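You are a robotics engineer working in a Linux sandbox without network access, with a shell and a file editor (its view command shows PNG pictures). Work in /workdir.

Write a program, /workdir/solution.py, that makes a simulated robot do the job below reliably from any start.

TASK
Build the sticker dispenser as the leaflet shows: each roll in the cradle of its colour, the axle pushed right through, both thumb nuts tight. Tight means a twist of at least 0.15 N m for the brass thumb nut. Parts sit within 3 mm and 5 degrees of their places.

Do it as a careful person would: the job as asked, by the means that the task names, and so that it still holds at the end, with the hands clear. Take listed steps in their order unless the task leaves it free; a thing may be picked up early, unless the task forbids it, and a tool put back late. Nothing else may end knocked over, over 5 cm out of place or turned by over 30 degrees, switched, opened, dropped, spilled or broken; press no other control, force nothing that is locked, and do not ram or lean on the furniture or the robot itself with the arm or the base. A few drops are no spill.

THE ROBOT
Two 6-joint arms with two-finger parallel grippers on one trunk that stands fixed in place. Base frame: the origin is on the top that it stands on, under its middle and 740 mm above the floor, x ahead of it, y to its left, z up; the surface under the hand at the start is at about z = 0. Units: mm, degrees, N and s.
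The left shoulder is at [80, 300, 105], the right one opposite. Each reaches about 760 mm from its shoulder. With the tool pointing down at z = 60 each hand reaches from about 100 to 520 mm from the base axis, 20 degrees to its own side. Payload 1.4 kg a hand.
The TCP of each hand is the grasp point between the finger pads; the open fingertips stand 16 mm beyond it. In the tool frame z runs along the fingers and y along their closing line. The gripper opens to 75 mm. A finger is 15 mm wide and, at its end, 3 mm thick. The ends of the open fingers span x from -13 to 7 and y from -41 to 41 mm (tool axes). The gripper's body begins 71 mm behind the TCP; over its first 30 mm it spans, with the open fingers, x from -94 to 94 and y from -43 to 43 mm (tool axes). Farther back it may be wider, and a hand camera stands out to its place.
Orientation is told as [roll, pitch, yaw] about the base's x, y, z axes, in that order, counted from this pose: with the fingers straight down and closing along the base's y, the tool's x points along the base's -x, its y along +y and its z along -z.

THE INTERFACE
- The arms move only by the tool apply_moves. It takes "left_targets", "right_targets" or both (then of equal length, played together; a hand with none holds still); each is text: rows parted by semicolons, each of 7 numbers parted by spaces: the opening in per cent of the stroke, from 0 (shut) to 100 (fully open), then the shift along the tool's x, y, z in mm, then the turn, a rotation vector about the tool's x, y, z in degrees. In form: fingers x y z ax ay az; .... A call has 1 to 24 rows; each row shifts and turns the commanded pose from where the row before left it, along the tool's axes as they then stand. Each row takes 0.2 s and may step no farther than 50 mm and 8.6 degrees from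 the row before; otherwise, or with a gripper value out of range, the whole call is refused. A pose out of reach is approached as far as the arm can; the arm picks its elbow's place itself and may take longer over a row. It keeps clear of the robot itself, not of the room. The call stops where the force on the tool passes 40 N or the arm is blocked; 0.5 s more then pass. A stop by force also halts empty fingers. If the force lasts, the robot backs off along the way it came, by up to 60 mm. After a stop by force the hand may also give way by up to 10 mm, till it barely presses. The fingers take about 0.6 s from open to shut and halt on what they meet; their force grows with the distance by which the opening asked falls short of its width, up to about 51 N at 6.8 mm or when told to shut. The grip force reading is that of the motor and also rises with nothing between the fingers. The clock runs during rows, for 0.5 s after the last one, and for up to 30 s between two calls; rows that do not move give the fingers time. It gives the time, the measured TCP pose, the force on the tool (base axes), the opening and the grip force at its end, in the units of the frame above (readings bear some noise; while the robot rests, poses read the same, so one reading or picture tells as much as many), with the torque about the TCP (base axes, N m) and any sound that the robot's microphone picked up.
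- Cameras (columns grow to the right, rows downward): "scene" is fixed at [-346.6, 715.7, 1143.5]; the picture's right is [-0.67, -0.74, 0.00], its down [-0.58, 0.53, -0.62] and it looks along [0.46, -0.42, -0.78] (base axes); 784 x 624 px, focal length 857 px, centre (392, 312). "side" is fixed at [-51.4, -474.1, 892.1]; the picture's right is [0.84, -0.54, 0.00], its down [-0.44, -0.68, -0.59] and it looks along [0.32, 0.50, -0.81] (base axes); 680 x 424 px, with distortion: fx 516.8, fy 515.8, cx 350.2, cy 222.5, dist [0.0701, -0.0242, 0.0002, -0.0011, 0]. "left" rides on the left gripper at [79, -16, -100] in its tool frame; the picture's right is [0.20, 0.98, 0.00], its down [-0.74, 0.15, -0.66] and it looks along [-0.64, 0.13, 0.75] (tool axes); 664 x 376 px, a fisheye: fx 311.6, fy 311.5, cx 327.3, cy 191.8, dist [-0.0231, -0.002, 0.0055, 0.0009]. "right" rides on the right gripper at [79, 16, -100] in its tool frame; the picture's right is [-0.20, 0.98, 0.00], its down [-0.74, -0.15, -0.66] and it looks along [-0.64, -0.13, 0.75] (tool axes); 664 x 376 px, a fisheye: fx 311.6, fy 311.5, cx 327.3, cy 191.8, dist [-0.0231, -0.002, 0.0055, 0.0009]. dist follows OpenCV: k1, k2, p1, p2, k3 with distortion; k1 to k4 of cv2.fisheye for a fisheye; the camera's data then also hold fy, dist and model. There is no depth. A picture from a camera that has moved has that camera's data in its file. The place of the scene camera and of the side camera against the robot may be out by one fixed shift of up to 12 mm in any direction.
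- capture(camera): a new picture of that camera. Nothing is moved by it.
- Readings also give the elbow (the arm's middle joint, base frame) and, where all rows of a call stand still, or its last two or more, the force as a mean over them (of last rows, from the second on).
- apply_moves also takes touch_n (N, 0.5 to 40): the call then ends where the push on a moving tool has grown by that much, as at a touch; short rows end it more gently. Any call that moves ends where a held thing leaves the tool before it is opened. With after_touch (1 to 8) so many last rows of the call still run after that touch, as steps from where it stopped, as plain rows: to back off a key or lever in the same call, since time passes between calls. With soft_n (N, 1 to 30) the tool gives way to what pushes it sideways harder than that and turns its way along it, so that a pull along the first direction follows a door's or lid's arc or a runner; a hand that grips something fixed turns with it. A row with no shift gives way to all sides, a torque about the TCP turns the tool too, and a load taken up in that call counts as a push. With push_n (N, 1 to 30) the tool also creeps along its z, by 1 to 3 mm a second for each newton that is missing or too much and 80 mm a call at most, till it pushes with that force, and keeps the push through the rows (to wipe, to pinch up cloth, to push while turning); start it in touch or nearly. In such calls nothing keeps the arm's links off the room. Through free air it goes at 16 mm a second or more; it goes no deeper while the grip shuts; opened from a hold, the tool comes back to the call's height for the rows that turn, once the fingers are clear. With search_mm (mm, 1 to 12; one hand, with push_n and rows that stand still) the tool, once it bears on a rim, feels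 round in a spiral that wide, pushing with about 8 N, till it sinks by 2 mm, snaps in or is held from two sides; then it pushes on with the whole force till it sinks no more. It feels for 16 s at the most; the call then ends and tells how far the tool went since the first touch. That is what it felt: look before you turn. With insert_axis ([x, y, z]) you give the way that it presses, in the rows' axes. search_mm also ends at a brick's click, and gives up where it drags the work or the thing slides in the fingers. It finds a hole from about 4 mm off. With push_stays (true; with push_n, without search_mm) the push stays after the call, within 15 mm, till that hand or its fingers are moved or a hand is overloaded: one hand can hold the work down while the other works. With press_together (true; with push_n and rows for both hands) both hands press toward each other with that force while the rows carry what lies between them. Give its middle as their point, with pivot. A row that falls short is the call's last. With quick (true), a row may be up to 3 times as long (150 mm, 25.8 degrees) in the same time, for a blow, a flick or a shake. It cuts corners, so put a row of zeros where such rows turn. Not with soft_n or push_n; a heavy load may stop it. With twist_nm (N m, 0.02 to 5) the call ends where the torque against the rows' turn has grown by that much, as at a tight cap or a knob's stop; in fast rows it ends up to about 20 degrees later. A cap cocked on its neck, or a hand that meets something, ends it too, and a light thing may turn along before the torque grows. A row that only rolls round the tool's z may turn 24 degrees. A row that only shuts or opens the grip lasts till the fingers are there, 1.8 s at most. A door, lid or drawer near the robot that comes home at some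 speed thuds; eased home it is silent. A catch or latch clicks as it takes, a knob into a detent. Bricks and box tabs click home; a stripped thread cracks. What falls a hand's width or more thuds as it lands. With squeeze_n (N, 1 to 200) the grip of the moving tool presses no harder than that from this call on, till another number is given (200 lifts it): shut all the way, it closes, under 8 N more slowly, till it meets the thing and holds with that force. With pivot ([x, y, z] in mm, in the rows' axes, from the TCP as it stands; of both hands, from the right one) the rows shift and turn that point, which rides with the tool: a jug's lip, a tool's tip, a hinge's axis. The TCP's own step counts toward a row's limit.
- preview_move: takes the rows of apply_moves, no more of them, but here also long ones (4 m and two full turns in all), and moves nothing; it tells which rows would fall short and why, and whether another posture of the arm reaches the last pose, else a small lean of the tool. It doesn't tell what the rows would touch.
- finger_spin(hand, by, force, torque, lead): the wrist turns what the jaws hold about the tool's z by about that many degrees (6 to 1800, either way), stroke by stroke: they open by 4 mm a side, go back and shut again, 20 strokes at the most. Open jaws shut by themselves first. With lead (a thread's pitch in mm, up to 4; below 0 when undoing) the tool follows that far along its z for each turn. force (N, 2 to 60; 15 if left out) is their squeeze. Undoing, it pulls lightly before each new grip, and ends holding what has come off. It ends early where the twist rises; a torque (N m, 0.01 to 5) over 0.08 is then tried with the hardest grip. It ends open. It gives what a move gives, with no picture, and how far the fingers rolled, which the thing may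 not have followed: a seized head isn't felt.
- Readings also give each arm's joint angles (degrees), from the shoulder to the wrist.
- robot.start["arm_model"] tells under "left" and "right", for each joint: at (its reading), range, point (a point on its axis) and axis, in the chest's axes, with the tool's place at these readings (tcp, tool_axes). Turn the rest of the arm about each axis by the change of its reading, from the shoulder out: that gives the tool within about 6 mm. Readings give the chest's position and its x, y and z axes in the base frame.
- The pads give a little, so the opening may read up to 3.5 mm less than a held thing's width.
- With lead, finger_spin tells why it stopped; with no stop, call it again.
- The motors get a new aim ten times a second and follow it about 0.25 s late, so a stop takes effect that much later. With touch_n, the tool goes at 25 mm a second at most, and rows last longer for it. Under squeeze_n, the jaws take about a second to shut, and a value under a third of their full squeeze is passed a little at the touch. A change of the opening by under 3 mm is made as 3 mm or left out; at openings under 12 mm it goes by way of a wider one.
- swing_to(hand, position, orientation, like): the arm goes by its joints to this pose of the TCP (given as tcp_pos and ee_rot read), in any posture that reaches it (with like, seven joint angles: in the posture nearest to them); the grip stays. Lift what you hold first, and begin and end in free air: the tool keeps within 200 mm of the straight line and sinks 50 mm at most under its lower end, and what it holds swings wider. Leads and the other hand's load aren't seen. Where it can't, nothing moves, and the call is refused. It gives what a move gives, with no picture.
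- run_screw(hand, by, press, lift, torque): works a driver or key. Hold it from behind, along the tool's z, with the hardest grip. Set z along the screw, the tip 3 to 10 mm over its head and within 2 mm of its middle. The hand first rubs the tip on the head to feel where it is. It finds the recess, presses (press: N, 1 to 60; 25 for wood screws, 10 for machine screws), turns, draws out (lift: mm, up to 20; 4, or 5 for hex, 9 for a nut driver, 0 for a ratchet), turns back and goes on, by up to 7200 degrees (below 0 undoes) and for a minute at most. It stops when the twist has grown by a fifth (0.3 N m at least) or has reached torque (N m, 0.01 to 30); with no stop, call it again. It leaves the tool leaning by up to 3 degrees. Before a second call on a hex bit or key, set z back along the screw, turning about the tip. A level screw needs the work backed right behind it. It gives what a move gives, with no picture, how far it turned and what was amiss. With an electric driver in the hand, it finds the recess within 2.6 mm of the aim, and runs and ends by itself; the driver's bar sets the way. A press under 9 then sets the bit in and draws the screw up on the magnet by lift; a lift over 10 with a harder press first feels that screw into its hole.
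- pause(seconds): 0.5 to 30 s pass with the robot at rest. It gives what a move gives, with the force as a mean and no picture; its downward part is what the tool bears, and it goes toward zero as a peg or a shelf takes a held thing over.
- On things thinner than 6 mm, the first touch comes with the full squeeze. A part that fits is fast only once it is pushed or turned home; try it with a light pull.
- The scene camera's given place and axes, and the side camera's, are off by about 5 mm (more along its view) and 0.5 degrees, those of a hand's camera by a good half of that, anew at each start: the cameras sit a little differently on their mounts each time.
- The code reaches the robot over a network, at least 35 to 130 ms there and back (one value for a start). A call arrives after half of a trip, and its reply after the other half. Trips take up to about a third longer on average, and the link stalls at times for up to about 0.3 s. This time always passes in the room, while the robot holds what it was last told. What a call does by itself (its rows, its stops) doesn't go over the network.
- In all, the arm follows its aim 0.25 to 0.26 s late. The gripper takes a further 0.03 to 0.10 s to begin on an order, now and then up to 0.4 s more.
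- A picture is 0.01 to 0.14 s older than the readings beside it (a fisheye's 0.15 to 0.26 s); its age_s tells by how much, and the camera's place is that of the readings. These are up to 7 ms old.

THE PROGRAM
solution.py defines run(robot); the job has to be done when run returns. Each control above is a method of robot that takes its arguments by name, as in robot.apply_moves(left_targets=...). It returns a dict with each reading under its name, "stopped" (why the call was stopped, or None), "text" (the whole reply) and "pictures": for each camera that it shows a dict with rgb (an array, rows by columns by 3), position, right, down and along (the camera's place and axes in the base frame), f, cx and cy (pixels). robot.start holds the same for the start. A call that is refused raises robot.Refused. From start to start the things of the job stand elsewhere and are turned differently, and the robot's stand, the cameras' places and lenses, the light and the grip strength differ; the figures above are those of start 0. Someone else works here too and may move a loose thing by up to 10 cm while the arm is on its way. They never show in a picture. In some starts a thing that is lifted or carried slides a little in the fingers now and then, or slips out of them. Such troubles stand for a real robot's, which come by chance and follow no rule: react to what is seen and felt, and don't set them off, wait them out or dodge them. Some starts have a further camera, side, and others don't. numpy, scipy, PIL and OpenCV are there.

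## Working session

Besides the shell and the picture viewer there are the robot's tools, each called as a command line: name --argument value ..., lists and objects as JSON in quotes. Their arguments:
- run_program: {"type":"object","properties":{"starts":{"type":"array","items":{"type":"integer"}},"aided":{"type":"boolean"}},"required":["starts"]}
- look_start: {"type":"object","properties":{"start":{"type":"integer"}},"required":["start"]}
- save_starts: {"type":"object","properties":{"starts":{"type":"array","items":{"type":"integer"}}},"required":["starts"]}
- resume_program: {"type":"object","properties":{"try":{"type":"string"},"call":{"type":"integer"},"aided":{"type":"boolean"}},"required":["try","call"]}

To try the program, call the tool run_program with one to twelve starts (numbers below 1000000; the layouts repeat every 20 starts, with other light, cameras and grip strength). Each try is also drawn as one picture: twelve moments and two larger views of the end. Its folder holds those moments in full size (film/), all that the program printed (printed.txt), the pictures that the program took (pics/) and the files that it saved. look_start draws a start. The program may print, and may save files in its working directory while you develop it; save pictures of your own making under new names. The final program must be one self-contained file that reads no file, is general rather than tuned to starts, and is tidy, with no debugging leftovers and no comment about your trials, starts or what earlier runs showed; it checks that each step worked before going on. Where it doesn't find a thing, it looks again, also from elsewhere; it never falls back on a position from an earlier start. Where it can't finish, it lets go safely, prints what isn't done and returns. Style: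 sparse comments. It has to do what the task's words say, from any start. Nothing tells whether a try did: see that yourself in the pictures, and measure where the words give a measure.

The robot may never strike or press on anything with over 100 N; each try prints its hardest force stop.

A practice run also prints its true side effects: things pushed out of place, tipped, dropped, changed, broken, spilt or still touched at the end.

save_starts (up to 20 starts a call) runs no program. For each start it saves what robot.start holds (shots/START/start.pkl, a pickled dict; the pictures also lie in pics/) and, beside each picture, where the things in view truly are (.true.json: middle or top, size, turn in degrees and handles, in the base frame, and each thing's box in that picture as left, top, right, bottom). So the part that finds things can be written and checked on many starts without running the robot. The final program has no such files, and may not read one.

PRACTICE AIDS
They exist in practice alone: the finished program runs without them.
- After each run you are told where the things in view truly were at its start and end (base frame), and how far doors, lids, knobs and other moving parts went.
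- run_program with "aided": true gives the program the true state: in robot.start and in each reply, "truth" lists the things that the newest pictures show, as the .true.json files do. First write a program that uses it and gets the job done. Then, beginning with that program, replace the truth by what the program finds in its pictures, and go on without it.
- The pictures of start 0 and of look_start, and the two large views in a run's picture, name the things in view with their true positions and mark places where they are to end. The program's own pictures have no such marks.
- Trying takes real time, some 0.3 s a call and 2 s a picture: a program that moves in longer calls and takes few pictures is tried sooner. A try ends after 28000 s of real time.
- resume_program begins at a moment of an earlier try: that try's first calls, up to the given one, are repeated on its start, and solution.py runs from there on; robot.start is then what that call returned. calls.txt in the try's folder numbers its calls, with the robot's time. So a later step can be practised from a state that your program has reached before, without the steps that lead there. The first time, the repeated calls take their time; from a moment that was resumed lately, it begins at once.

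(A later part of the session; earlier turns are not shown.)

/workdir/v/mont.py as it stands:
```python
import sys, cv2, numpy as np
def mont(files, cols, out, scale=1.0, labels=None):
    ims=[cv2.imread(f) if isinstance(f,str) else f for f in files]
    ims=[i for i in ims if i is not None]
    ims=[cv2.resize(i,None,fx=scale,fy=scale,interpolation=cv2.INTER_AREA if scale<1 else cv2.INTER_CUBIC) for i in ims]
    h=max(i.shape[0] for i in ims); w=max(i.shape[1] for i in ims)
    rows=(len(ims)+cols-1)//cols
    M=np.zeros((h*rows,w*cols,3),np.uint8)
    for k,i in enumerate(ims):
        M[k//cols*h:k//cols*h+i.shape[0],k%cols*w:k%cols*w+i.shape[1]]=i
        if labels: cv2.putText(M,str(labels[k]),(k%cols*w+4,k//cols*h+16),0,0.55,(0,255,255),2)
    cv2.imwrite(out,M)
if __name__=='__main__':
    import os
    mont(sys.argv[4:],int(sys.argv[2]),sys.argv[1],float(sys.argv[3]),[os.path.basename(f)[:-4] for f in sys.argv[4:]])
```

```bash
cd /workdir; cat src/l_job.py src/z_dev.py
```

```text
# ---------------------------------------------------------------- the job

AXLE_TIP, NUT_START, NUT_OPENING = np.array([0, 123.0, 0]), 5.3, 37
WRIST_FRICTION, TIGHT, FIRM = 0.1, 0.16, 0.22  # N m


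class Job(Workshop):
    def __init__(self, robot):
        super().__init__(robot)
        self.plates = [Plate(f'plate {k + 1}', RACK[k], pose((0, y, SLOT_FLOOR + 24))) for k, y in enumerate(SLOTS)]
        self.rolls = [Roll(f'{colour} roll', (40, -300, 40), pose((0, y, AXLE_LEVEL)), colour) for colour, y in reversed(CRADLES.items())]
        self.axle = Axle('axle', AXLE_REST, pose((0, 0.7, AXLE_LEVEL - 0.5)))
        self.bar = Bar('peel bar', BAR_REST, pose((STUDS[0, 0], 0, SHOULDER_TOP + 2.8)))
        self.nuts = [Nut(f'thumb nut {k + 1}', (-110, -300, 18), pose((*stud, SHOULDER_TOP + 11.6))) for k, stud in enumerate(STUDS[::-1])]
        self.parts = [*self.plates, *self.rolls, self.axle, self.bar, *self.nuts]

    def survey(self):
        left, right = self.arms
        stored = [*self.plates, self.axle, self.bar]
        for part in stored:
            self.record(part, pose(part.near))
        self.park(right)
        self.orient(left, True)
        self.inspect(left, box((-80, 100), (176, 410), [62]), 260)
        self.park(left)
        views = [self.orient(right, False)]
        for x, y in ((70, -220), (70, -370), (-90, -300)):
            view = self.glance(box((x - 80, x, x + 80), (y - 80, y, y + 80), [40]), 260)
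            views += [view] if view else []
        for part in self.rolls + self.nuts:
            merit, T = detect(part, views, self.obstacles(), part.near)
            if merit > 1.15 * SURE:
                self.record(part, T, views)
        for part in self.rolls + self.nuts:
            if part.T is None and self.find(part, views):
                self.record(part, part.T, views)

    def stations(self, part):
        """Free places where the part can be set down to be gripped anew."""
        if isinstance(part, Plate):
            places = [plate.goal for plate in self.plates] + [pose(place) for place in RACK]
        elif isinstance(part, Roll):
            places = [roll.goal for roll in self.rolls] + [pose((x, y, BOARD_TOP + 27.5)) for x, y in CHOCKS]
        elif isinstance(part, Nut):
            places = [pose((x, y, BOARD_TOP + 6)) for x, ys in ((-112, (-160, -80, 0, 80)), (40, (-180, -340)), (-55, (-255, -345))) for y in ys]
            tipped = [pose((0, 0, z), turn(Z * yaw) @ turn(X * tilt)) for tilt, z in ((35, 5.2), (48, 6.2)) for yaw in range(0, 360, 90)]
            places += [T @ tip for T in places[4:] for tip in tipped] if part.T is not None and abs(part.T[2, 2]) < 0.8 else []
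        elif part is self.axle:
            places = [pose(AXLE_REST + y * Y) for y in (0, -30, 30)]
        else:
            places = [pose(BAR_REST)]
        others = [other for other in self.parts if other is not part and other.T is not None]
        taken = Obstacles([(other.shape, other.T) for other in others])
        return [T for T in places if taken.clearance(act(T, part.skin)) > 2.5]

    def set_down(self, arm, goal):
        part = arm.part
        if isinstance(part, Plate):
            self.seat(arm, goal, (15, 15), (1.6, 0.8, 2.5), (0, 0, -24), along=Y)
        elif isinstance(part, Roll):
            self.seat(arm, goal, (46, 8), (2.0, 1.3, 3.0), along=X)
        else:
            self.seat(arm, goal, (12, 8), (2.0, 2.0, 3.0), along=X)
        self.release(arm)
        if isinstance(part, Nut) and abs(goal[2, 2]) < 0.95:
            part.T = None

    # ------------------------------------------------------------ the axle

    @staticmethod
    def threaded(T):
        tip = act(T, AXLE_TIP)
        return SLOTS[0] - 3 < tip[1] < SLOTS[-1] + 40 and norm(tip[[0, 2]] - (0, AXLE_LEVEL)) < 9 and T[1, 1] > 0.99

    @staticmethod
    def drawn_back(home, y):
        """The axle on its line with its tip at y."""
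        return shifted(home, Y * (y - act(home, AXLE_TIP)[1]))

    def thread_axle(self, arm, home):
        entry = self.drawn_back(home, SLOTS[0] - 7)
        self.travel(arm, arm.aim(up(entry, 15) @ inv(arm.hold)))
        now = self.see_held(arm)
        watching = self.watch(arm, act(now, np.outer(range(-100, 121, 20), Y)) - 12 * Z, X, [entry, home, up(home, 50)])
        self.see_held(arm, watching)
        for _ in range(3):
            self.bring(arm, entry, (1.0, 2.5, 1.0), [AXLE_TIP, self.axle.mark], watching)
            if self.push_axle(arm, home):
                return self.release(arm)
            self.withdraw(arm)
        raise Trouble('the axle does not go through the plates')

    def push_axle(self, arm, home):
        """Pushes the axle through plate after plate; where its tip stubs, it tries again a little to each side."""
        for y in SLOTS[SLOTS > act(arm.T @ arm.hold, AXLE_TIP)[1] - 5]:
            for lean in ((0, 0, 0), (-0.5, 0, 0), (0.5, 0, 0), (0, 0, 0.5), (0, 0, -0.5)):
                there = self.drawn_back(home, y + 11) @ pose(self.axle.mark, turn(lean)) @ pose(-self.axle.mark) @ inv(arm.hold)
                arm.line(there, 4, rest=1)
                self.look(arm)
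                if there[1, 3] - arm.T[1, 3] < 4.5:
                    break
                arm.line(self.drawn_back(home, y - 8) @ inv(arm.hold), 4)
            else:
                return False
        self.see_held(arm)
        arm.line(shifted(home, 3 * Y) @ inv(arm.hold), 3, rest=1)
        self.see_held(arm)
        arm.line(home @ inv(arm.hold), 2, rest=1)
        return True

    def push_home(self, arm, home):
        if not self.push_axle(arm, home):
            raise Trouble('the axle does not go through the plates')
        self.release(arm)

    # ------------------------------------------------------------ the bar and the nuts

    def lay_bar(self, arm, goal):
        self.seat(arm, goal, (18, 18), (0.7, 0.7, 2.5), [(0, -114, 0), (0, 114, 0)], True, X)
        self.release(arm)

    def start_nut(self, arm, goal):
        self.seat(arm, up(goal, NUT_START), (7, 7), (0.6, 0.6, 2), (0, 0, -6), along=X)
        self.release(arm)

    def stroke(self, nut):
        """The arm and the tool poses for the longest clockwise turn of the nut, with the nut at the origin."""
        tools = poses_of((0, 0, 14), [attitude(0, 0, -yaw) for yaw in np.arange(0, 550, 7.5)]) @ pose(1.5 * X)
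        obstacles, ways = self.obstacles(without=nut), []
        for arm in self.arms:
            qs, spares = self.belief.readings(arm.side, pose(nut.goal[:3, 3]) @ tools)
            free = np.array([s > 4 and self.clearance(arm, q, obstacles, NUT_OPENING) > 2.5 for q, s in zip(qs, spares)])
            for first, count in itertools.product(range(48), (7, 13, 19, 25)):
                span = slice(first, first + count)
                if free[span].all():
                    ways.append((25 / count + stretch(qs[span]).mean() + facing(tools[first], nut.goal) / 4, arm, tools[span]))
        if not ways:
            raise Trouble(f'no hand can turn the {nut.name}')
        return min(ways, key=lambda way: way[0])[1:]

    def see_nut(self, arm, nut):
        """Measures how high the nut stands on its stud."""
        view = self.look(arm)
        T = up(nut.goal, nut.T[2, 3] - nut.goal[2, 3])
        fit = align([view], nut.shape, T, (0.4, 0.4, 2, 0.2, 0.2, 0.2), None, (4, 3, 2, 2))
        if rating(nut, [view], fit) > LIKELY:
            self.record(nut, fit.T)
        elif not self.refit(nut, [view]) or not nut.started():
            nut.T = None
            raise Trouble(f'the {nut.name} is not on its stud')

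    @staticmethod
    def twist(arm, poses, stride):
        """Turns the gripped nut through the poses, feeling the torque after each stride; gives the poses passed and the torque."""
        arm.set_opening(0, squeeze_n=200)
        for end in range(stride, len(poses), stride):
            arm.follow([arm.aim(T) for T in poses[end - stride + 1:end + 1]], rest=2)
            torque = arm.reply[arm.side + '_wrist_torque'][2]
            if torque > WRIST_FRICTION + FIRM or arm.miss(poses[end], (4, 4, 6), (0, 0, 0)) > 2:
                break
        arm.set_opening(NUT_OPENING)
        return poses[:end + 1], torque

    def tighten(self, nut):
        """Screws the nut down stroke by stroke, until it has twice resisted as a tight one does."""
        arm, tools = self.stroke(nut)
        self.park(self.other(arm))
        arm.opening, torques = NUT_OPENING, []
        self.travel(arm, arm.aim(up(pose(nut.T[:3, 3]) @ tools[0], 35)))
        for _ in range(12 + 400 // len(tools)):
            self.see_nut(arm, nut)
            down = nut.T[2, 3] - nut.goal[2, 3] < 1.2
            poses = pose((*nut.goal[:2, 3], nut.T[2, 3])) @ tools
            arm.sync()
            arm.settle(poses[0], (1.3, 1.3, 1.2), tries=1)
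            passed, torque = self.twist(arm, poses, 6 if down else len(poses) - 1)
            torques += [torque - WRIST_FRICTION] * int(down)
            nut.tight = sum(t > FIRM for t in torques) > 1 or sum(t > TIGHT for t in torques) > 3
            if nut.tight or len(torques) > 4 + 100 // len(tools):
                break
            arm.follow([arm.aim(T) for T in passed[-2::-1]], rest=1)
        arm.line(up(arm.T, 40))
        self.see_nut(arm, nut)
        if not nut.tight:
            raise Trouble(f'the {nut.name} is not tight yet')

    # ------------------------------------------------------------ the order of things

    def advance(self, part):
        """Takes the part one move nearer to its place."""
        put, ending, lift = self.set_down, {}, 25
        if isinstance(part, Roll):
            ending = {'passing': lambda tools: [up(tools, 30), up(tools, 58)]}
        elif isinstance(part, Nut) and part.started():
            return self.tighten(part)
        elif isinstance(part, Nut):
            put, ending = self.start_nut, {'extra': lambda tools: facing(tools, part.goal) + 30 * (1 + tools[..., 2, 2])}
        elif part is self.bar:
            put = self.lay_bar
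        elif part is self.axle and self.threaded(part.T):
            put, lift, ending = self.push_home, 0, {'passing': lambda tools: []}
        elif part is self.axle:
            put, ending = self.thread_axle, {'passing': lambda tools: [shifted(tools, (0, y, z)) for y, z in ((-80, 0), (-160, 0), (-230, 0), (-230, 20))]}
        move = plan(self, part, part.goal, self.stations(part) if lift else [], **ending)
        try:
            self.pick(part, move, lift)
            (put if move.final else self.set_down)(move.arm, move.end if lift else part.nearest_twin(move.end, move.start))
        except Trouble:
            move.arm.shunned += [move.arm.aim(T @ move.grip.T) for T in (move.start, move.end)]
            raise

    def withdraw(self, arm):
        """Takes the held part straight out of whatever it is in."""
        arm.sync()
        now = arm.T @ arm.hold
        if arm.part is self.axle and self.threaded(now):
            arm.line(self.drawn_back(self.axle.nearest_twin(self.axle.goal, now), SLOTS[0] - 9) @ inv(arm.hold), 5, rest=1)
        elif act(now, arm.part.skin)[:, 2].min() < CRUISE:
            arm.line(up(arm.T, CRUISE - act(now, arm.part.skin)[:, 2].min()))

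    def put_aside(self, arm):
        self.withdraw(arm)
        self.see_held(arm)
        options = [self.leaving(arm, T) for T in self.stations(arm.part)]
        options = [(cost + norm(gap(T, arm.T)[:3]) / 300 + 3 * (arm.part.off(T, arm.part.goal)[0] < 1), T) for cost, T in options if T is not None]
        if not options:
            raise Trouble(f'there is no place to put the {arm.part.name} aside')
        self.set_down(arm, min(options, key=lambda option: option[0])[1])

    def recover(self):
        """Frees both hands."""
        for arm in self.arms:
            if arm.part and arm.holding():
                self.put_aside(arm)
            if arm.part:
                arm.part.near, arm.part = (arm.T @ arm.hold)[:3, 3], None
            if arm.T[2, 3] < 110:
                arm.sync()
                arm.set_opening(arm.width + 14 if arm.opening == 0 else arm.opening)
                arm.line(back(arm.T, 45))

    def install(self, part):
        failures, failed = 0, False
        for arm in self.arms:
            arm.shunned = []
        for _ in range(14):
            try:
                if failed:
                    self.recover()
                failed = False
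                if part.T is None and not self.find(part):
                    break
                if part.home():
                    return
                self.advance(part)
            except Trouble as trouble:
                print(f'Trying again: {trouble}.')
                failures, failed = failures + 1, True
            if failures > 6:
                break
        raise Trouble(f'the {part.name} could not be put in its place')

    def review(self, parts):
        """Looks the placed parts over from two sides; True if all of them are still in their places."""
        seen, points = [], np.vstack([act(part.T, part.skin[::9]) for part in parts])
        views = [view for view in (self.glance(points[points[:, 2] > AXLE_LEVEL], 230, seen) for _ in range(2)) if view]
        for part in parts:
            if views and not self.refit(part, views):
                part.T = None
        return all(part.home() for part in parts)

    def work(self):
        self.survey()
        for stage, checked in ((self.plates, self.plates), (self.rolls, self.rolls), ([self.axle, self.bar, *self.nuts], [self.axle])):
            for _ in range(3):
                for part in stage:
                    self.install(part)
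                if self.review(checked):
                    break
            else:
                raise Trouble('some parts do not stay in their places')

    def let_go(self, arm):
        """Lowers a part that cannot be put aside until it nearly touches something, and opens the hand."""
        obstacles, drop = self.obstacles(arm), 0
        while drop < 300 and self.clearance(arm, arm.aim(up(arm.T, -drop - 2)), obstacles, arm.grip.loose, True) > 1:
            drop += 2
        arm.line(up(arm.T, -drop), rest=1)
        self.release(arm)

    def leave(self):
        """Ends with both hands empty and clear of the work."""
        with contextlib.suppress(Trouble):
            self.recover()
        for arm in self.arms:
            with contextlib.suppress(Trouble):
                if arm.part:
                    self.let_go(arm)
                self.park(arm)


def facing(tools, goal):
    """The cost of a hand camera that looks away from the middle of the base."""
    return 1 - tools[..., :2, 0] @ unit(goal[:2, 3])


def run(robot):
    job = Job(robot)
    try:
        job.work()
    except Trouble as trouble:
        print(f'Stopped: {trouble}. Not done: ' + ', '.join(part.name for part in job.parts if not part.home()) + '.')
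    else:
        print('The dispenser is built.')
    job.leave()


# ---- dev instrumentation (not in the final file)
import pickle, time, traceback, sys
np.set_printoptions(precision=2, suppress=True, linewidth=200)
LOG, CALLS = [], []
STATE = dict(n=0, job=None)
def _t():
    j = STATE['job']
    return max(a.reply['time_s'] for a in j.arms) if j else 0
def _items(job, view):
    return [(p.name, type(p).__name__, T) for p in job.parts for shape, T, m in view.blockers if shape is p.shape]
def wrap(cls, name, after):
    f = getattr(cls, name)
    def g(self, *a, **k):
        r = f(self, *a, **k)
        after(self, r, *a, **k)
        return r
    setattr(cls, name, g)
def _snap(job, v, arm):
    STATE['job'] = job; STATE['n'] += 1; v.n = STATE['n']; v.T0 = v.tool; job.last = v
    v.rec = dict(n=v.n, side=arm.side, rgb=v.raw, lens=v.lens, T=v.T, tool=v.tool, width=arm.width, q=arm.q, items=_items(job, v), fits=[], t=_t(), mount=arm.mount,
                 partner=(job.other(arm).T, job.other(arm).width), balance=v.balance)
    LOG.append(v.rec)
_vi = View.__init__
def _vinit(self, picture):
    _vi(self, picture); self.raw = picture['rgb']
View.__init__ = _vinit
wrap(Scene, 'snap', _snap)
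def _loc(job, f, v, arm, guess=None):
    v.rec.update(T=v.T, tool=v.tool, items=_items(job, v), mount=arm.mount, balance=v.balance)
    print(f'[{_t():.0f}] pic {v.n} {arm.side} kit {f.share:.2f}/{f.count:.0f}', gap(v.T0, v.tool), '' if v.located else 'NOT LOCATED')
wrap(Scene, 'localise', _loc)
wrap(Belief, 'loosen', lambda b, r, *a: print('  LOOSEN', a))
wrap(Scene, 'calibrate_camera', lambda j, f, arm, v: print('  mount', arm.side, f'{f.share:.2f}', arm.mount[:3, 3]))
_align = align
def align(views, shape, *a, **k):
    STATE['fit'] = _align(views, shape, *a, **k); return STATE['fit']
def _held(job, T, arm, views):
    p = arm.part; f = STATE['fit']
    for v in views: v.rec['fits'].append((p.name, type(p).__name__, T))
    print(f'  held {p.name} {f.share:.2f}/{f.count:.0f} v{len(views)} at', gap(p.nearest_twin(p.goal, T), T).round(1), 'hold', arm.hold[:3, 3].round(1))
wrap(Job, 'fit_held', _held)
def _refit(job, ok, p, views, *a, **k):
    f = STATE['fit']
    for v in views: v.rec['fits'].append((p.name, type(p).__name__, p.T if ok else f.T))
    print(f'  refit {p.name} {"ok" if ok else "FAILED"} {rating(p, views, f):.2f} n{f.count:.0f}', *((p.T[:3, 3].round(1), 'off %.1f mm %.1f deg' % p.off(p.T, p.goal)) if ok else ()))
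wrap(Job, 'refit', _refit)
_detect = detect
def detect(p, views, *a):
    t = time.process_time(); m, T = _detect(p, views, *a)
    print(f'  detect {p.name} {m:.2f}', [v.n for v in views], *((T[:3, 3].round(1), 'y', T[:3, 1], 'z', T[:3, 2]) if T is not None else ()), f'{time.process_time() - t:.0f}s')
    return m, T
wrap(Job, 'study', lambda j, ok, p, T: print('  study', p.name, ok, p.T[:3, 3] if ok else ''))
wrap(Job, 'watch', lambda j, ok, *a: print('  watch', ok))
_note = Arm.note
def _n(self, reply):
    _note(self, reply)
    heard = [l for l in reply.get('text', '').split('\n') if l and not l.startswith(('left_', 'right_', 'chest', 'time_s', 'left joints allow', 'right joints allow', 'stops so far', 'head pan'))]
    if reply.get('stopped') or heard: print('    REPLY', reply.get('stopped'), heard)
    if hasattr(self, 'command'): CALLS.append(dict(side=self.side, t=reply['time_s'], cmd=joints(self.side, self.command), q=self.q, gap=gap(self.command, self.reading), droop=self.droop.copy(), heading=self.heading.copy(), part=self.part and self.part.name, F=reply[self.side + '_contact_force'], ja=reply[self.side + '_joint angles'], by=sys._getframe(3).f_code.co_name))
Arm.note = _n
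_shake = Arm.shake
def _sh(self, T, *a, **k):
    b = gap(T, self.T); r = _shake(self, T, *a, **k); print('    shake', b.round(1), '->', gap(T, self.T).round(1)); return r
Arm.shake = _sh
wrap(Arm, 'line', lambda s, r, T, *a, **k: print('    line err', gap(T, s.T).round(1), 'F', s.reply[s.side + '_contact_force']))
wrap(Arm, 'set_opening', lambda s, r, w, **k: print('    opening', w, '->', s.width, s.reply[s.side + '_grasp_force']))
wrap(Scene, 'travel', lambda j, r, arm, q, *a, **k: print(f'  [{arm.reply["time_s"]:.0f}] travel', arm.side, q.round(0), 'err', gap(j.belief.frames(arm.side, q)[-1], arm.T).round(1)))
_plan = plan
def plan(scene, part, *a, **k):
    t = time.process_time(); m = _plan(scene, part, *a, **k)
    print('PLAN', part.name, m.arm.side, f'cost {m.cost:.1f}', 'final' if m.final else f'via {m.end[:3, 3]}', 'w', m.grip.width, 'z', (m.start @ m.grip.T)[:3, 2], (m.end @ m.grip.T)[:3, 2], f'{time.process_time() - t:.1f}s')
    return m
_run = run
SKIP = ()
_install = Job.install
def _inst(self, part):
    if not any(k in part.name for k in SKIP): _install(self, part)
Job.install = _inst
_review = Job.review
def _rev(self, parts):
    if any(k in parts[0].name for k in SKIP): return True
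    ok = _review(self, parts); print('REVIEW', ok); return ok
Job.review = _rev
_twist = Job.twist
def _tw(arm, poses, stride):
    s = gap(np.eye(4), inv(poses[0]) @ arm.T).round(1)
    r = _twist(arm, poses, stride); print('STROKE', arm.side, f'z {poses[0][2, 3] - 14:.1f} n {len(r[0])} torque {r[1]}', s); return r
Job.twist = staticmethod(_tw)
def diag(job):
    nut = job.nuts[1]; arm, tools = job.stroke(nut); arm.opening = NUT_OPENING
    job.travel(arm, arm.aim(up(pose(nut.T[:3, 3]) @ tools[0], 35)))
    for dz, tn in ((0, 0), (-3, 0), (2.5, 0), (-1.5, 0), (0, 0.2), (0, 0.3)):
        job.see_nut(arm, nut); poses = pose((*nut.goal[:2, 3], nut.T[2, 3] + dz)) @ tools
        arm.sync(); arm.settle(poses[0], (1.3, 1.3, 1.0), tries=2); s = gap(np.eye(4), inv(poses[0]) @ arm.T).round(1)
        arm.set_opening(0, squeeze_n=200); out = [arm.width]
        try:
            arm._drive([arm.aim(T) for T in poses[1:7]], **({'twist_nm': tn} if tn else {}))
        except Trouble as t: out.append(str(t))
        out.append(arm.reply[arm.side + '_wrist_torque'][2])
        for _ in range(2):
            arm.note(job.robot.pause(seconds=1)); out.append(arm.reply[arm.side + '_wrist_torque'][2])
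        print('DIAG', arm.side, dz, tn, f'z {nut.T[2, 3]:.1f}', s, out, gap(np.eye(4), inv(poses[0]) @ arm.T).round(1))
        arm.set_opening(NUT_OPENING); arm.sync(); arm.line(poses[0])
    arm.line(up(arm.T, 40)); job.park(arm)
DIAG = True
def run(robot):
    t = time.time()
    try:
        _run(robot)
        print('END', f'{_t():.0f}')
        if DIAG and STATE['job'].nuts[1].tight: diag(STATE['job'])
    except Exception:
        traceback.print_exc(file=sys.stdout)
    finally:
        j = STATE['job']
        if j: print('kit', inv(j.belief.base())[:3, 3])
        print(f'real {time.time() - t:.0f}s cpu {time.process_time():.0f}s pics {STATE["n"]}')
        for r in LOG: r['rgb'] = cv2.imencode('.png', r['rgb'])[1]
        pickle.dump(LOG, open('log.pkl', 'wb')); pickle.dump(CALLS, open('calls.pkl', 'wb'))
        print(' ' * 3000)
```

```bash
cd /workdir; for s in 20 21 22 23 24 25 26 28 32 33 35 36; do echo "== $s"; grep -E "Trying again|Stopped|built|REVIEW|^END|^real" runs/016_start$s/printed.txt | cut -c1-170 | uniq -c; done; cat dev/lib.py dev/show.py; ls runs/016_start20
```

```text
== 20
      2 REVIEW True
      7 Trying again: the axle is not where it was.
      1 Stopped: the axle could not be put in its place. Not done: axle, peel bar, thumb nut 1, thumb nut 2.
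      1 END 733
      1 real 776s cpu 85s pics 97
== 21
      2 Trying again: the plate 1 has moved.
      1 Trying again: the plate 1 is not where it was.
      4 Trying again: no hand can bring the plate 1 to its place.
      1 Stopped: the plate 1 could not be put in its place. Not done: plate 1, plate 2, plate 3, plate 4, plate 5, plate 6, plate 7, purple roll, yellow roll, green roll, blue ro
      1 END 198
      1 real 301s cpu 41s pics 29
== 22
      1 REVIEW True
      2 REVIEW False
      1 REVIEW True
      1 Trying again: the right arm halted: stopped in row 6 (right hand): the held thing left the tool; the commanded pose is now the measured one.
      1 Trying again: the right arm halted: stopped in row 9 (right hand): the held thing left the tool; the commanded pose is now the measured one.
      1 Trying again: the right arm halted: stopped in row 7 (right hand): the held thing left the tool; the commanded pose is now the measured one.
      1 Trying again: the right arm halted: out of reach.
      2 Trying again: the right arm halted: stopped in row 13 (right hand): the held thing left the tool; the commanded pose is now the measured one.
      1 Trying again: the right arm halted: stopped in row 14 (right hand): the held thing left the tool; the commanded pose is now the measured one.
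      1 Stopped: the thumb nut 2 could not be put in its place. Not done: thumb nut 2.
      1 END 1511
      1 real 1765s cpu 105s pics 198
== 23
      1 REVIEW True
      1 Trying again: the green roll does not sit down.
      1 Trying again: the green roll has moved.
      1 Trying again: the green roll has tipped in the fingers.
      4 Trying again: the right arm halted: out of reach.
      1 Trying again: the right arm halted: stopped in row 4 (right hand): the arm was blocked (forearm on the other arm); the commanded pose is now the measured one.
      1 Trying again: the right arm halted: stopped in row 8 (right hand): the force on the tool passed its limit at 40 N (the readings are from after the stop); the commanded po
      1 Trying again: the right arm halted: out of reach.
      1 Stopped: the red roll could not be put in its place. Not done: red roll, orange roll, axle, peel bar, thumb nut 1, thumb nut 2.
      1 END 859
      1 real 1192s cpu 129s pics 199
== 24
      1 REVIEW True
      7 Trying again: the yellow roll does not sit down.
      1 Stopped: the yellow roll could not be put in its place. Not done: yellow roll, green roll, blue roll, red roll, orange roll, axle, peel bar, thumb nut 1, thumb nut 2.
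      1 END 861
      1 real 1369s cpu 172s pics 330
== 25
      1 REVIEW True
      1 Trying again: the blue roll has tipped in the fingers.
      1 REVIEW False
      1 Trying again: the purple roll has tipped in the fingers.
      3 Trying again: there is no place to put the purple roll aside.
      2 Trying again: the purple roll does not sit down.
      1 Trying again: there is no place to put the purple roll aside.
      1 Stopped: the purple roll could not be put in its place. Not done: purple roll, yellow roll, blue roll, axle, peel bar, thumb nut 1, thumb nut 2.
      1 END 1006
      1 real 1316s cpu 124s pics 218
== 26
      2 REVIEW True
      1 Trying again: the thumb nut 1 is not tight yet.
      1 Trying again: the right arm halted: stopped in row 6 (right hand): the held thing left the tool; the commanded pose is now the measured one.
      1 Trying again: the thumb nut 2 is not tight yet.
      1 Trying again: the thumb nut 2 is not on its stud.
      1 Trying again: the right arm halted: stopped in row 13 (right hand): the held thing left the tool; the commanded pose is now the measured one.
      1 Trying again: the right arm halted: stopped in row 24 (right hand): the held thing left the tool; the commanded pose is now the measured one.
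      1 Trying again: the thumb nut 2 is not on its stud.
      1 Trying again: the right arm halted: out of reach.
      1 Stopped: the thumb nut 2 could not be put in its place. Not done: thumb nut 2.
      1 END 2063
      1 real 2647s cpu 115s pics 214
== 28
      2 REVIEW True
      7 Trying again: the left arm halted: out of reach.
      1 Stopped: the axle could not be put in its place. Not done: axle, peel bar, thumb nut 1, thumb nut 2.
      1 END 539
      1 real 681s cpu 71s pics 97
== 32
      1 REVIEW True
      1 Trying again: the green roll has tipped in the fingers.
      1 REVIEW False
      1 REVIEW True
      7 Trying again: the left arm halted: out of reach.
      1 Stopped: the axle could not be put in its place. Not done: axle, peel bar, thumb nut 1, thumb nut 2.
      1 END 654
      1 real 783s cpu 62s pics 111
== 33
      1 REVIEW True
      2 REVIEW False
      1 REVIEW True
      1 Trying again: the axle does not go through the plates.
      6 Trying again: there is no free way for the left arm.
      1 Stopped: the axle could not be put in its place. Not done: axle, peel bar, thumb nut 1, thumb nut 2.
      1 END 1069
      1 real 1936s cpu 136s pics 205
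== 35
      2 REVIEW False
      2 REVIEW True
      7 Trying again: the axle is not where it was.
      1 Stopped: the axle could not be put in its place. Not done: axle, peel bar, thumb nut 1, thumb nut 2.
      1 END 772
      1 real 821s cpu 97s pics 108
== 36
      1 REVIEW True
      1 Trying again: the yellow roll does not sit down.
      1 Trying again: the orange roll slipped out.
      3 REVIEW False
      1 Stopped: some parts do not stay in their places. Not done: purple roll, axle, peel bar, thumb nut 1, thumb nut 2.
      1 END 758
      1 real 887s cpu 86s pics 132
import sys,os,glob,pickle,json,time
sys.path.insert(0,'/workdir/v')
from mont import mont
for f in sorted(glob.glob('/workdir/src/[a-y]_*.py')):
    exec(compile(open(f).read(),f,'exec'))
np.set_printoptions(precision=2,suppress=True,linewidth=170)
def rpy(r,p,y): return Rotation.from_euler('xyz',[r,p,y],degrees=True).as_matrix()@np.diag([-1.,1,-1])
def overlay(view,items,s=2,crop=None,gamma=.7,rot=True):
    im=(255*(np.clip(view.rgb,0,255)/255)**gamma).astype('u1')[...,::-1]
    x0,y0,x1,y1=crop or (0,0,im.shape[1],im.shape[0])
    x0=max(0,int(x0));y0=max(0,int(y0));x1=int(x1);y1=int(y1)
    im=cv2.resize(np.ascontiguousarray(im[y0:y1,x0:x1]),None,fx=s,fy=s,interpolation=cv2.INTER_CUBIC)
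    cols=[(0,255,0),(255,255,0),(0,0,255),(255,0,255)]
    for shape,T in items:
        idx,look=view.outline(shape,T)
        for (u,v),l in zip(view.pixels(act(T,shape.points[idx])),look):
            cv2.circle(im,(int(((u-x0+.5)*s-.5)*16),int(((v-y0+.5)*s-.5)*16)),12 if s<3 else 20,cols[l],-1,cv2.LINE_AA,4)
    return cv2.rotate(im,cv2.ROTATE_180) if rot and view.fisheye else im
def planeview(view,O,U,V,ur,vr,s,gamma=.6,step=10):
    us=np.arange(ur[0],ur[1],np.sign(ur[1]-ur[0])/s);vs=np.arange(vr[0],vr[1],np.sign(vr[1]-vr[0])/s)
    Pp=np.array(O,float)+us[None,:,None]*U+vs[:,None,None]*V
    uv=view.pixels(Pp).astype('f4')
    im=cv2.remap(view.rgb,uv,None,cv2.INTER_CUBIC)
    im=np.ascontiguousarray((255*(np.clip(im,0,255)/255)**gamma).astype('u1')[...,::-1])
    for u in range(-1000,1000,step):
        if min(ur)<u<max(ur):
            c=int(abs(u-ur[0])*s); cv2.putText(im,str(u),(c-10,12),0,.35,(0,255,255))
            for v in range(-1000,1000,step):
                if min(vr)<v<max(vr): cv2.circle(im,(c,int(abs(v-vr[0])*s)),1,(0,255,255),-1)
    for v in range(-1000,1000,step):
        if min(vr)<v<max(vr): cv2.putText(im,str(v),(0,int(abs(v-vr[0])*s)+4),0,.35,(0,255,255))
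    return im
def tcp(r,h): return pose(r[h+'_tcp_pos'],rpy(*r[h+'_ee_rot']))
def start(s): return pickle.load(open(f'/workdir/shots/{s}/start.pkl','rb'))
SHAPES=dict(Plate=PLATE,Roll=ROLL,Axle=AXLE,Bar=BAR,Nut=NUT)
def load(run):
    f=f'/workdir/runs/{run}/log.pkl'
    return {r['n']:r for r in pickle.load(open(f,'rb'))}
class _R: pass
def fakejob(s=1):
    r=_R(); r.start=start(s); r.Refused=RuntimeError
    return Job(r)
_J={}
def view_of(r,parts=True):
    if not _J: _J['j']=fakejob()
    j=_J['j']; arm=j.arms[r['side']=='right']
    v=View({**r['lens'],'rgb':cv2.imdecode(r['rgb'],1)})
    v.T=r['T']; v.tool=r['tool']; v.balance=r['balance']; v.located=True; v.n=r['n']
    v.blockers=[(KIT,np.eye(4),-0.3),(ROOM,np.eye(4),0.)]+[(s,T,1.2) for s,T in arm.solids(v.tool,r['width'])]
    v.blockers+=[(s,T,3.) for s,T in j.other(arm).solids(*r['partner'])]
    v.items={n:(copy.copy(SHAPES[k]),T) for n,k,T in r['items']}
    if parts: v.blockers+=[(s,T,0.7) for s,T in v.items.values()]
    return v
def show(r,s=2,crop=None,kit=True,marks=True):
    v=view_of(r)
    items=[(KIT,np.eye(4))] if kit else []
    fits={n:(v.items[n][0] if n in v.items else SHAPES[k],T) for n,k,T in r['fits']}
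    items+=list({**v.items,**fits}.values())
    im=overlay(v,items if marks else [],s,crop)
    cv2.putText(im,f"{r['n']} {r['side']}",(5,20),0,.7,(0,255,255),2)
    return im

def truth(s):
    out={}
    for f in glob.glob(f'/workdir/shots/{s}/**/*.true.json',recursive=True):
        d=json.load(open(f))
        for t in (d if isinstance(d,list) else d.get('things',d)):
            out[(t['name'],tuple(np.round(t['centre'])))]=t
    return list(out.values())
def kit_of(s):
    a=[t for t in truth(s) if 'axle' in t['name']][0]['centre']
    return np.array([round(a[0]-130),round(a[1]),0.])
# usage: show.py run n1,n2,.. [scale] [cols] [nomarks]
exec(open('/workdir/dev/lib.py').read())
L=load(sys.argv[1]); s=float(sys.argv[3]) if len(sys.argv)>3 else 1.2
cols=int(sys.argv[4]) if len(sys.argv)>4 else 2
mont([show(L[int(n)],s,marks=len(sys.argv)<6) for n in sys.argv[2].split(',')],cols,'/workdir/v/m.png',1)
calls.pkl
calls.txt
film
film.png
log.pkl
pics
printed.txt
solution.py
```

```bash
cd /workdir; grep -n "axle" runs/016_start20/printed.txt | head -20; python dev/show.py 016_start20 79 2 1
```

```text
329:PLAN axle right cost 5.0 final w 19.6 z [ 0.    0.5  -0.87] [ 0.    0.5  -0.87] 1.8s
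333:  refit axle FAILED 0.06 n167
334:Trying again: the axle is not where it was.
340:  study axle True [130.22   0.18  27.16]
341:PLAN axle right cost 6.8 final w 19.6 z [ 0.15  0.64 -0.76] [ 0.    0.64 -0.77] 2.6s
345:  refit axle FAILED 0.02 n152
346:Trying again: the axle is not where it was.
352:  study axle True [130.06  -0.13  27.13]
353:PLAN axle right cost 7.3 final w 19.6 z [-0.1   0.5  -0.86] [ 0.3   0.5  -0.81] 2.7s
357:  refit axle FAILED 0.13 n168
358:Trying again: the axle is not where it was.
364:  study axle True [129.83  -0.29  27.43]
365:PLAN axle right cost 8.7 final w 19.6 z [ 0.23  0.5  -0.84] [-0.15  0.5  -0.85] 3.8s
369:  refit axle FAILED 0.19 n160
370:Trying again: the axle is not where it was.
376:  study axle True [129.96  -0.    27.3 ]
377:PLAN axle right cost 10.2 final w 19.6 z [-0.05  0.5  -0.87] [ 0.43  0.5  -0.75] 4.1s
381:  refit axle FAILED 0.11 n183
382:Trying again: the axle is not where it was.
388:  study axle True [129.73  -0.26  27.65]
```

View /workdir/v/m.png

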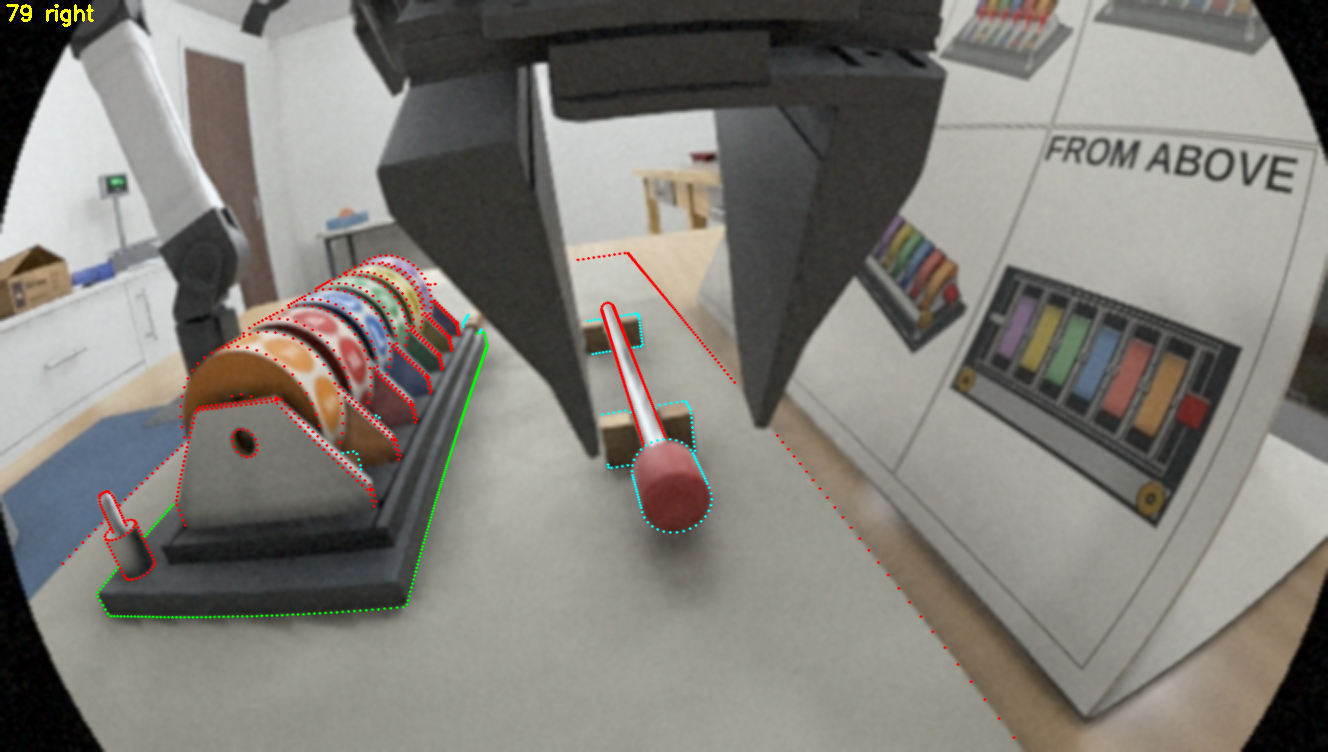

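```bash
cd /workdir; grep -v "line err\|shake" runs/016_start21/printed.txt | cut -c1-190 | sed -n 1,90p
```

```text
  [4] travel right [-20. -20.  95.  80.   0.   0.] err [ 0.4 -1.   0.  -0.5  0.3  0. ]
  mount left 0.37 [  78.6  -16.3 -100. ]
[7] pic 1 left kit 0.74/1135 [-23.74 -23.37  -0.64   2.92   0.36   0.76] 
[14] pic 2 left kit 0.66/548 [ 0.1  -4.76 -4.   -0.73 -0.21 -0.42] 
  [17] travel left [ 20. -20.  95.  80.   0.   0.] err [ 2.3  0.4 -1.9 -0.2  0.7 -0.2]
  mount right 0.53 [ 77.01  14.71 -98.22]
[25] pic 3 right kit 0.69/928 [-9.36  7.33 -5.17 -0.42  0.73  1.5 ] 
[30] pic 4 right kit 0.71/989 [-3.46  0.83 -0.93 -0.72  0.44 -0.55] 
[34] pic 5 right kit 0.77/306 [-0.49  3.12  1.82  0.39 -0.13 -0.13] 
[38] pic 6 right kit 0.65/821 [-1.97  0.11  2.63  0.2  -0.39  0.17] 
  detect purple roll 0.70 [3, 4, 5, 6] [ 151.8 -293.1   39.2] y [-1.    0.06  0.  ] z [ 0. -0.  1.] 1s
  detect yellow roll 0.74 [3, 4, 5, 6] [ -14.6 -214.9   39. ] y [-0.01  1.    0.01] z [ 0.   -0.01  1.  ] 1s
  detect green roll 0.38 [3, 4, 5, 6] [ 143.8 -398.6   39. ] y [-1.   -0.04 -0.  ] z [-0.  0.  1.] 11s
  detect blue roll 0.58 [3, 4, 5, 6] [  35.8 -156.    39.4] y [-0.1 -1.  -0. ] z [-0.01 -0.    1.  ] 8s
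  detect red roll 0.64 [3, 4, 5, 6] [ -15.3 -385.5   40. ] y [-0.   -1.    0.05] z [0.   0.05 1.  ] 0s
  detect orange roll 0.89 [3, 4, 5, 6] [  -8.2 -330.4   39.1] y [-0.52 -0.85  0.  ] z [0. 0. 1.] 0s
  detect thumb nut 1 0.77 [3, 4, 5, 6] [-115.4 -299.4   17.8] y [-0.01  1.    0.01] z [ 0.02 -0.01  1.  ] 0s
  detect thumb nut 2 0.78 [3, 4, 5, 6] [-100.1 -260.3   17.7] y [0.   1.   0.01] z [ 0.   -0.01  1.  ] 0s
[64] pic 7 right kit 0.55/577 [ 1.1   0.84  0.91  0.11 -0.05  0.28] 
  detect green roll 0.69 [5, 6, 7] [ 143.7 -397.3   39.9] y [-1.   -0.04 -0.01] z [-0.01 -0.    1.  ] 1s
[69] pic 8 right kit 0.85/223 [-0.54 -0.12 -1.26  0.04  0.27 -0.13] 
[72] pic 9 right kit 0.52/256 [-0.09  1.53 -0.07  0.15 -0.04  0.27] 
  study green roll True [ 143.76 -397.38   39.65]
PLAN plate 1 left cost 0.3 final w 3 z [ 0.17  0.   -0.98] [ 0.17  0.   -0.98] 0.0s
  [79] travel right [-20. -20.  95.  80.   0.   0.] err [-1.5 -0.1  0.4  0.1 -0.  -0.1]
  [82] travel left [-6. 11. 99. 58. -1.  6.] err [-0.4 -0.5 -1.  -0.1  0.2  0. ]
[82] pic 10 left kit 0.73/393 [ 0.98  0.33 -0.48  0.18 -0.02  0.07] 
  refit plate 1 ok 0.72 n110 [ 60.1 176.2  35.9] off 281.8 mm 0.3 deg
    opening 0 -> 2.3 52.0
  [94] travel left [-48.  31.  72.  68.   5.  47.] err [-2.   0.1 -0.5  0.2  0.   0.1]
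[94] pic 11 left kit 0.70/906 [-1.87 -1.81 -1.21 -0.3  -0.06  0.03] 
  held plate 1 0.39/43 v1 at [-5.5 -1.8 16.7  0.1 -0.4 -0. ] hold [ 4.   0.1 25.7]
[99] pic 12 left kit 0.69/881 [-1.16 -1.08  0.08  0.04 -0.1  -0.19] 
  held plate 1 0.28/28 v1 at [-2.2 -1.1 14.2 -0.2  0.5  0. ] hold [ 4.2 -0.2 25.8]
[102] pic 13 left kit 0.68/841 [-0.03 -0.    0.1   0.07 -0.06 -0.05] 
  held plate 1 0.45/40 v1 at [-4.7 -0.  -1.6 -0.2  4.3  0.1] hold [13.4 -0.6 42.9]
[108] pic 14 left kit 0.70/847 [ 0.03  0.31 -0.29  0.08  0.02 -0.01] 
  held plate 1 0.41/37 v1 at [-1.8  0.9 -5.2  0.2 -6.3 -0.2] hold [19.5 -0.4 63.3]
[110] pic 15 left kit 0.67/824 [-1.75 -0.97  0.63 -0.08 -0.13 -0.22] 
  held plate 1 0.56/58 v1 at [-3.6 -0.9  7.1  0.1  2.1 -0.5] hold [22.4 -0.3 71.1]
[112] pic 16 left kit 0.67/811 [ 0.91  0.57 -0.64 -0.03  0.07  0.13] 
  held plate 1 0.40/25 v1 at [ 6.3  2.  -9.3 -0.  -0.2  0.2] hold [17.2 -0.2 76.8]
[115] pic 17 left kit 0.70/862 [-1.07 -1.16  0.05 -0.1  -0.01 -0.24] 
  held plate 1 0.29/25 v1 at [-2.4  0.  -2.4  0.2  0.  -0.5] hold [17.2  0.1 74.7]
[125] pic 18 left kit 0.66/818 [ 0.49 -0.02  0.01 -0.07 -0.05  0.01] 
  held plate 1 0.44/38 v1 at [-2.1  0.3  4.5 -0.2  0.1 -0.1] hold [21.2  0.1 86.2]
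[127] pic 19 left kit 0.67/836 [-0.33 -0.28  0.15 -0.06  0.   -0.01] 
  held plate 1 0.56/48 v1 at [-1.7 -0.8  6.6 -0.2  3.2 -0.1] hold [24.4 -0.4 93.7]
[128] pic 20 left kit 0.68/841 [ 0.38  0.51 -0.31 -0.01  0.08  0.07] 
  held plate 1 0.40/28 v1 at [ 0.3  0.5  2.4 -0.4  3.4  0.1] hold [ 26.6  -0.8 104.8]
[130] pic 21 left kit 0.69/857 [ 0.41  0.18 -0.5  -0.08  0.09  0.11] 
  held plate 1 0.51/35 v1 at [-0.8 -0.7  2.7 -0.3  3.  -0. ] hold [ 31.9  -1.2 114.6]
[132] pic 22 left kit 0.68/864 [ 0.18  0.17 -0.54  0.01  0.09  0.08] 
  held plate 1 0.50/34 v1 at [ 1.9 -0.2 -4.9  0.1 -0.1 -0.2] hold [ 29.6  -1.3 115.9]
[136] pic 23 left kit 0.68/869 [-0.51 -0.63  0.18 -0.07 -0.04 -0.06] 
  held plate 1 0.41/28 v1 at [ 1.2 -1.3 -4.9 -0.3  0.1 -0.2] hold [ 26.7  -2.  117.1]
    opening 16 -> 16.4 0.2
[140] pic 24 left kit 0.71/922 [ 0.54  0.39  0.01  0.01 -0.02  0.09] 
  refit plate 1 ok 0.45 n37 [   3.4 -100.6   41.2] off 6.1 mm 1.0 deg
PLAN plate 1 right cost 0.3 final w 3 z [ 0.17 -0.   -0.99] [ 0.17  0.   -0.98] 0.0s
  [146] travel left [ 20. -20.  95.  80.   0.   0.] err [ 0.5  0.7 -1.  -0.3 -0.1 -0.1]
  [151] travel right [ 45.  26.  77.  70.  -8. -45.] err [ 0.5 -2.3  1.6  0.1  0.1 -0.5]
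[151] pic 25 right kit 0.66/719 [-0.47 -2.47  0.31 -0.45 -0.11 -0.13] 
  refit plate 1 ok 0.40 n41 [  3.  -96.1  41.2] off 6.4 mm 1.9 deg
Trying again: the plate 1 has moved.
    opening 22 -> 21.8 0.1
PLAN plate 1 left cost 0.3 final w 3 z [ 0.17 -0.01 -0.99] [ 0.17  0.   -0.98] 0.0s
  [160] travel right [-20. -20.  95.  80.   0.   0.] err [-0.9  0.1  0.6 -0.  -0.   0.3]
  [165] travel left [-48.  30.  71.  70.   4.  45.] err [-0.3 -0.5 -1.6 -0.2 -0.2 -0. ]
[165] pic 26 left kit 0.69/886 [ 0.68  0.23  0.59 -0.09 -0.06  0.03] 
  refit plate 1 ok 0.33 n26 [   3.8 -102.3   41.2] off 6.9 mm 3.5 deg
Trying again: the plate 1 has moved.
    opening 22 -> 21.4 0.0
PLAN plate 1 right cost 3.0 final w 3 z [ 0.49 -0.02 -0.87] [ 0.5   0.   -0.87] 0.0s
  [175] travel left [ 20. -20.  95.  80.   0.   0.] err [-2.4 -1.6 -0.9 -0.1 -0.  -0.2]
  [180] travel right [ 54.  12.  98.  51. -25. -55.] err [-0.9  1.  -3.6 -0.2  0.5 -0.2]
[180] pic 27 right kit 0.68/718 [ 0.39 -0.36  0.07  0.01  0.05  0.01] 
  refit plate 1 FAILED 0.14 n16
Trying again: the plate 1 is not where it was.
    opening 22 -> 21.8 0.1
[188] pic 28 right kit 0.74/619 [-0.48  1.34  0.09 -0.06 -0.14  0.17] 
[192] pic 29 right kit 0.75/450 [-0.91  1.01 -0.31 -0.06  0.06  0.17] 
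  study plate 1 True [   4.03 -106.     24.82]
Trying again: no hand can bring the plate 1 to its place.
Trying again: no hand can bring the plate 1 to its place.
Trying again: no hand can bring the plate 1 to its place.
Trying again: no hand can bring the plate 1 to its place.
Stopped: the plate 1 could not be put in its place. Not done: plate 1, plate 2, plate 3, plate 4, plate 5, plate 6, plate 7, purple roll, yellow roll, green roll, blue roll, red roll, orange
  [198] travel right [-20. -20.  95.  80.   0.   0.] err [ 0.6  0.6  0.5 -0.2 -0.7  0.3]
END 198
```

```bash
cd /workdir; python dev/show.py 016_start21 11,12,13,14,20,24 1.1 2
```

```text
(no output)
```

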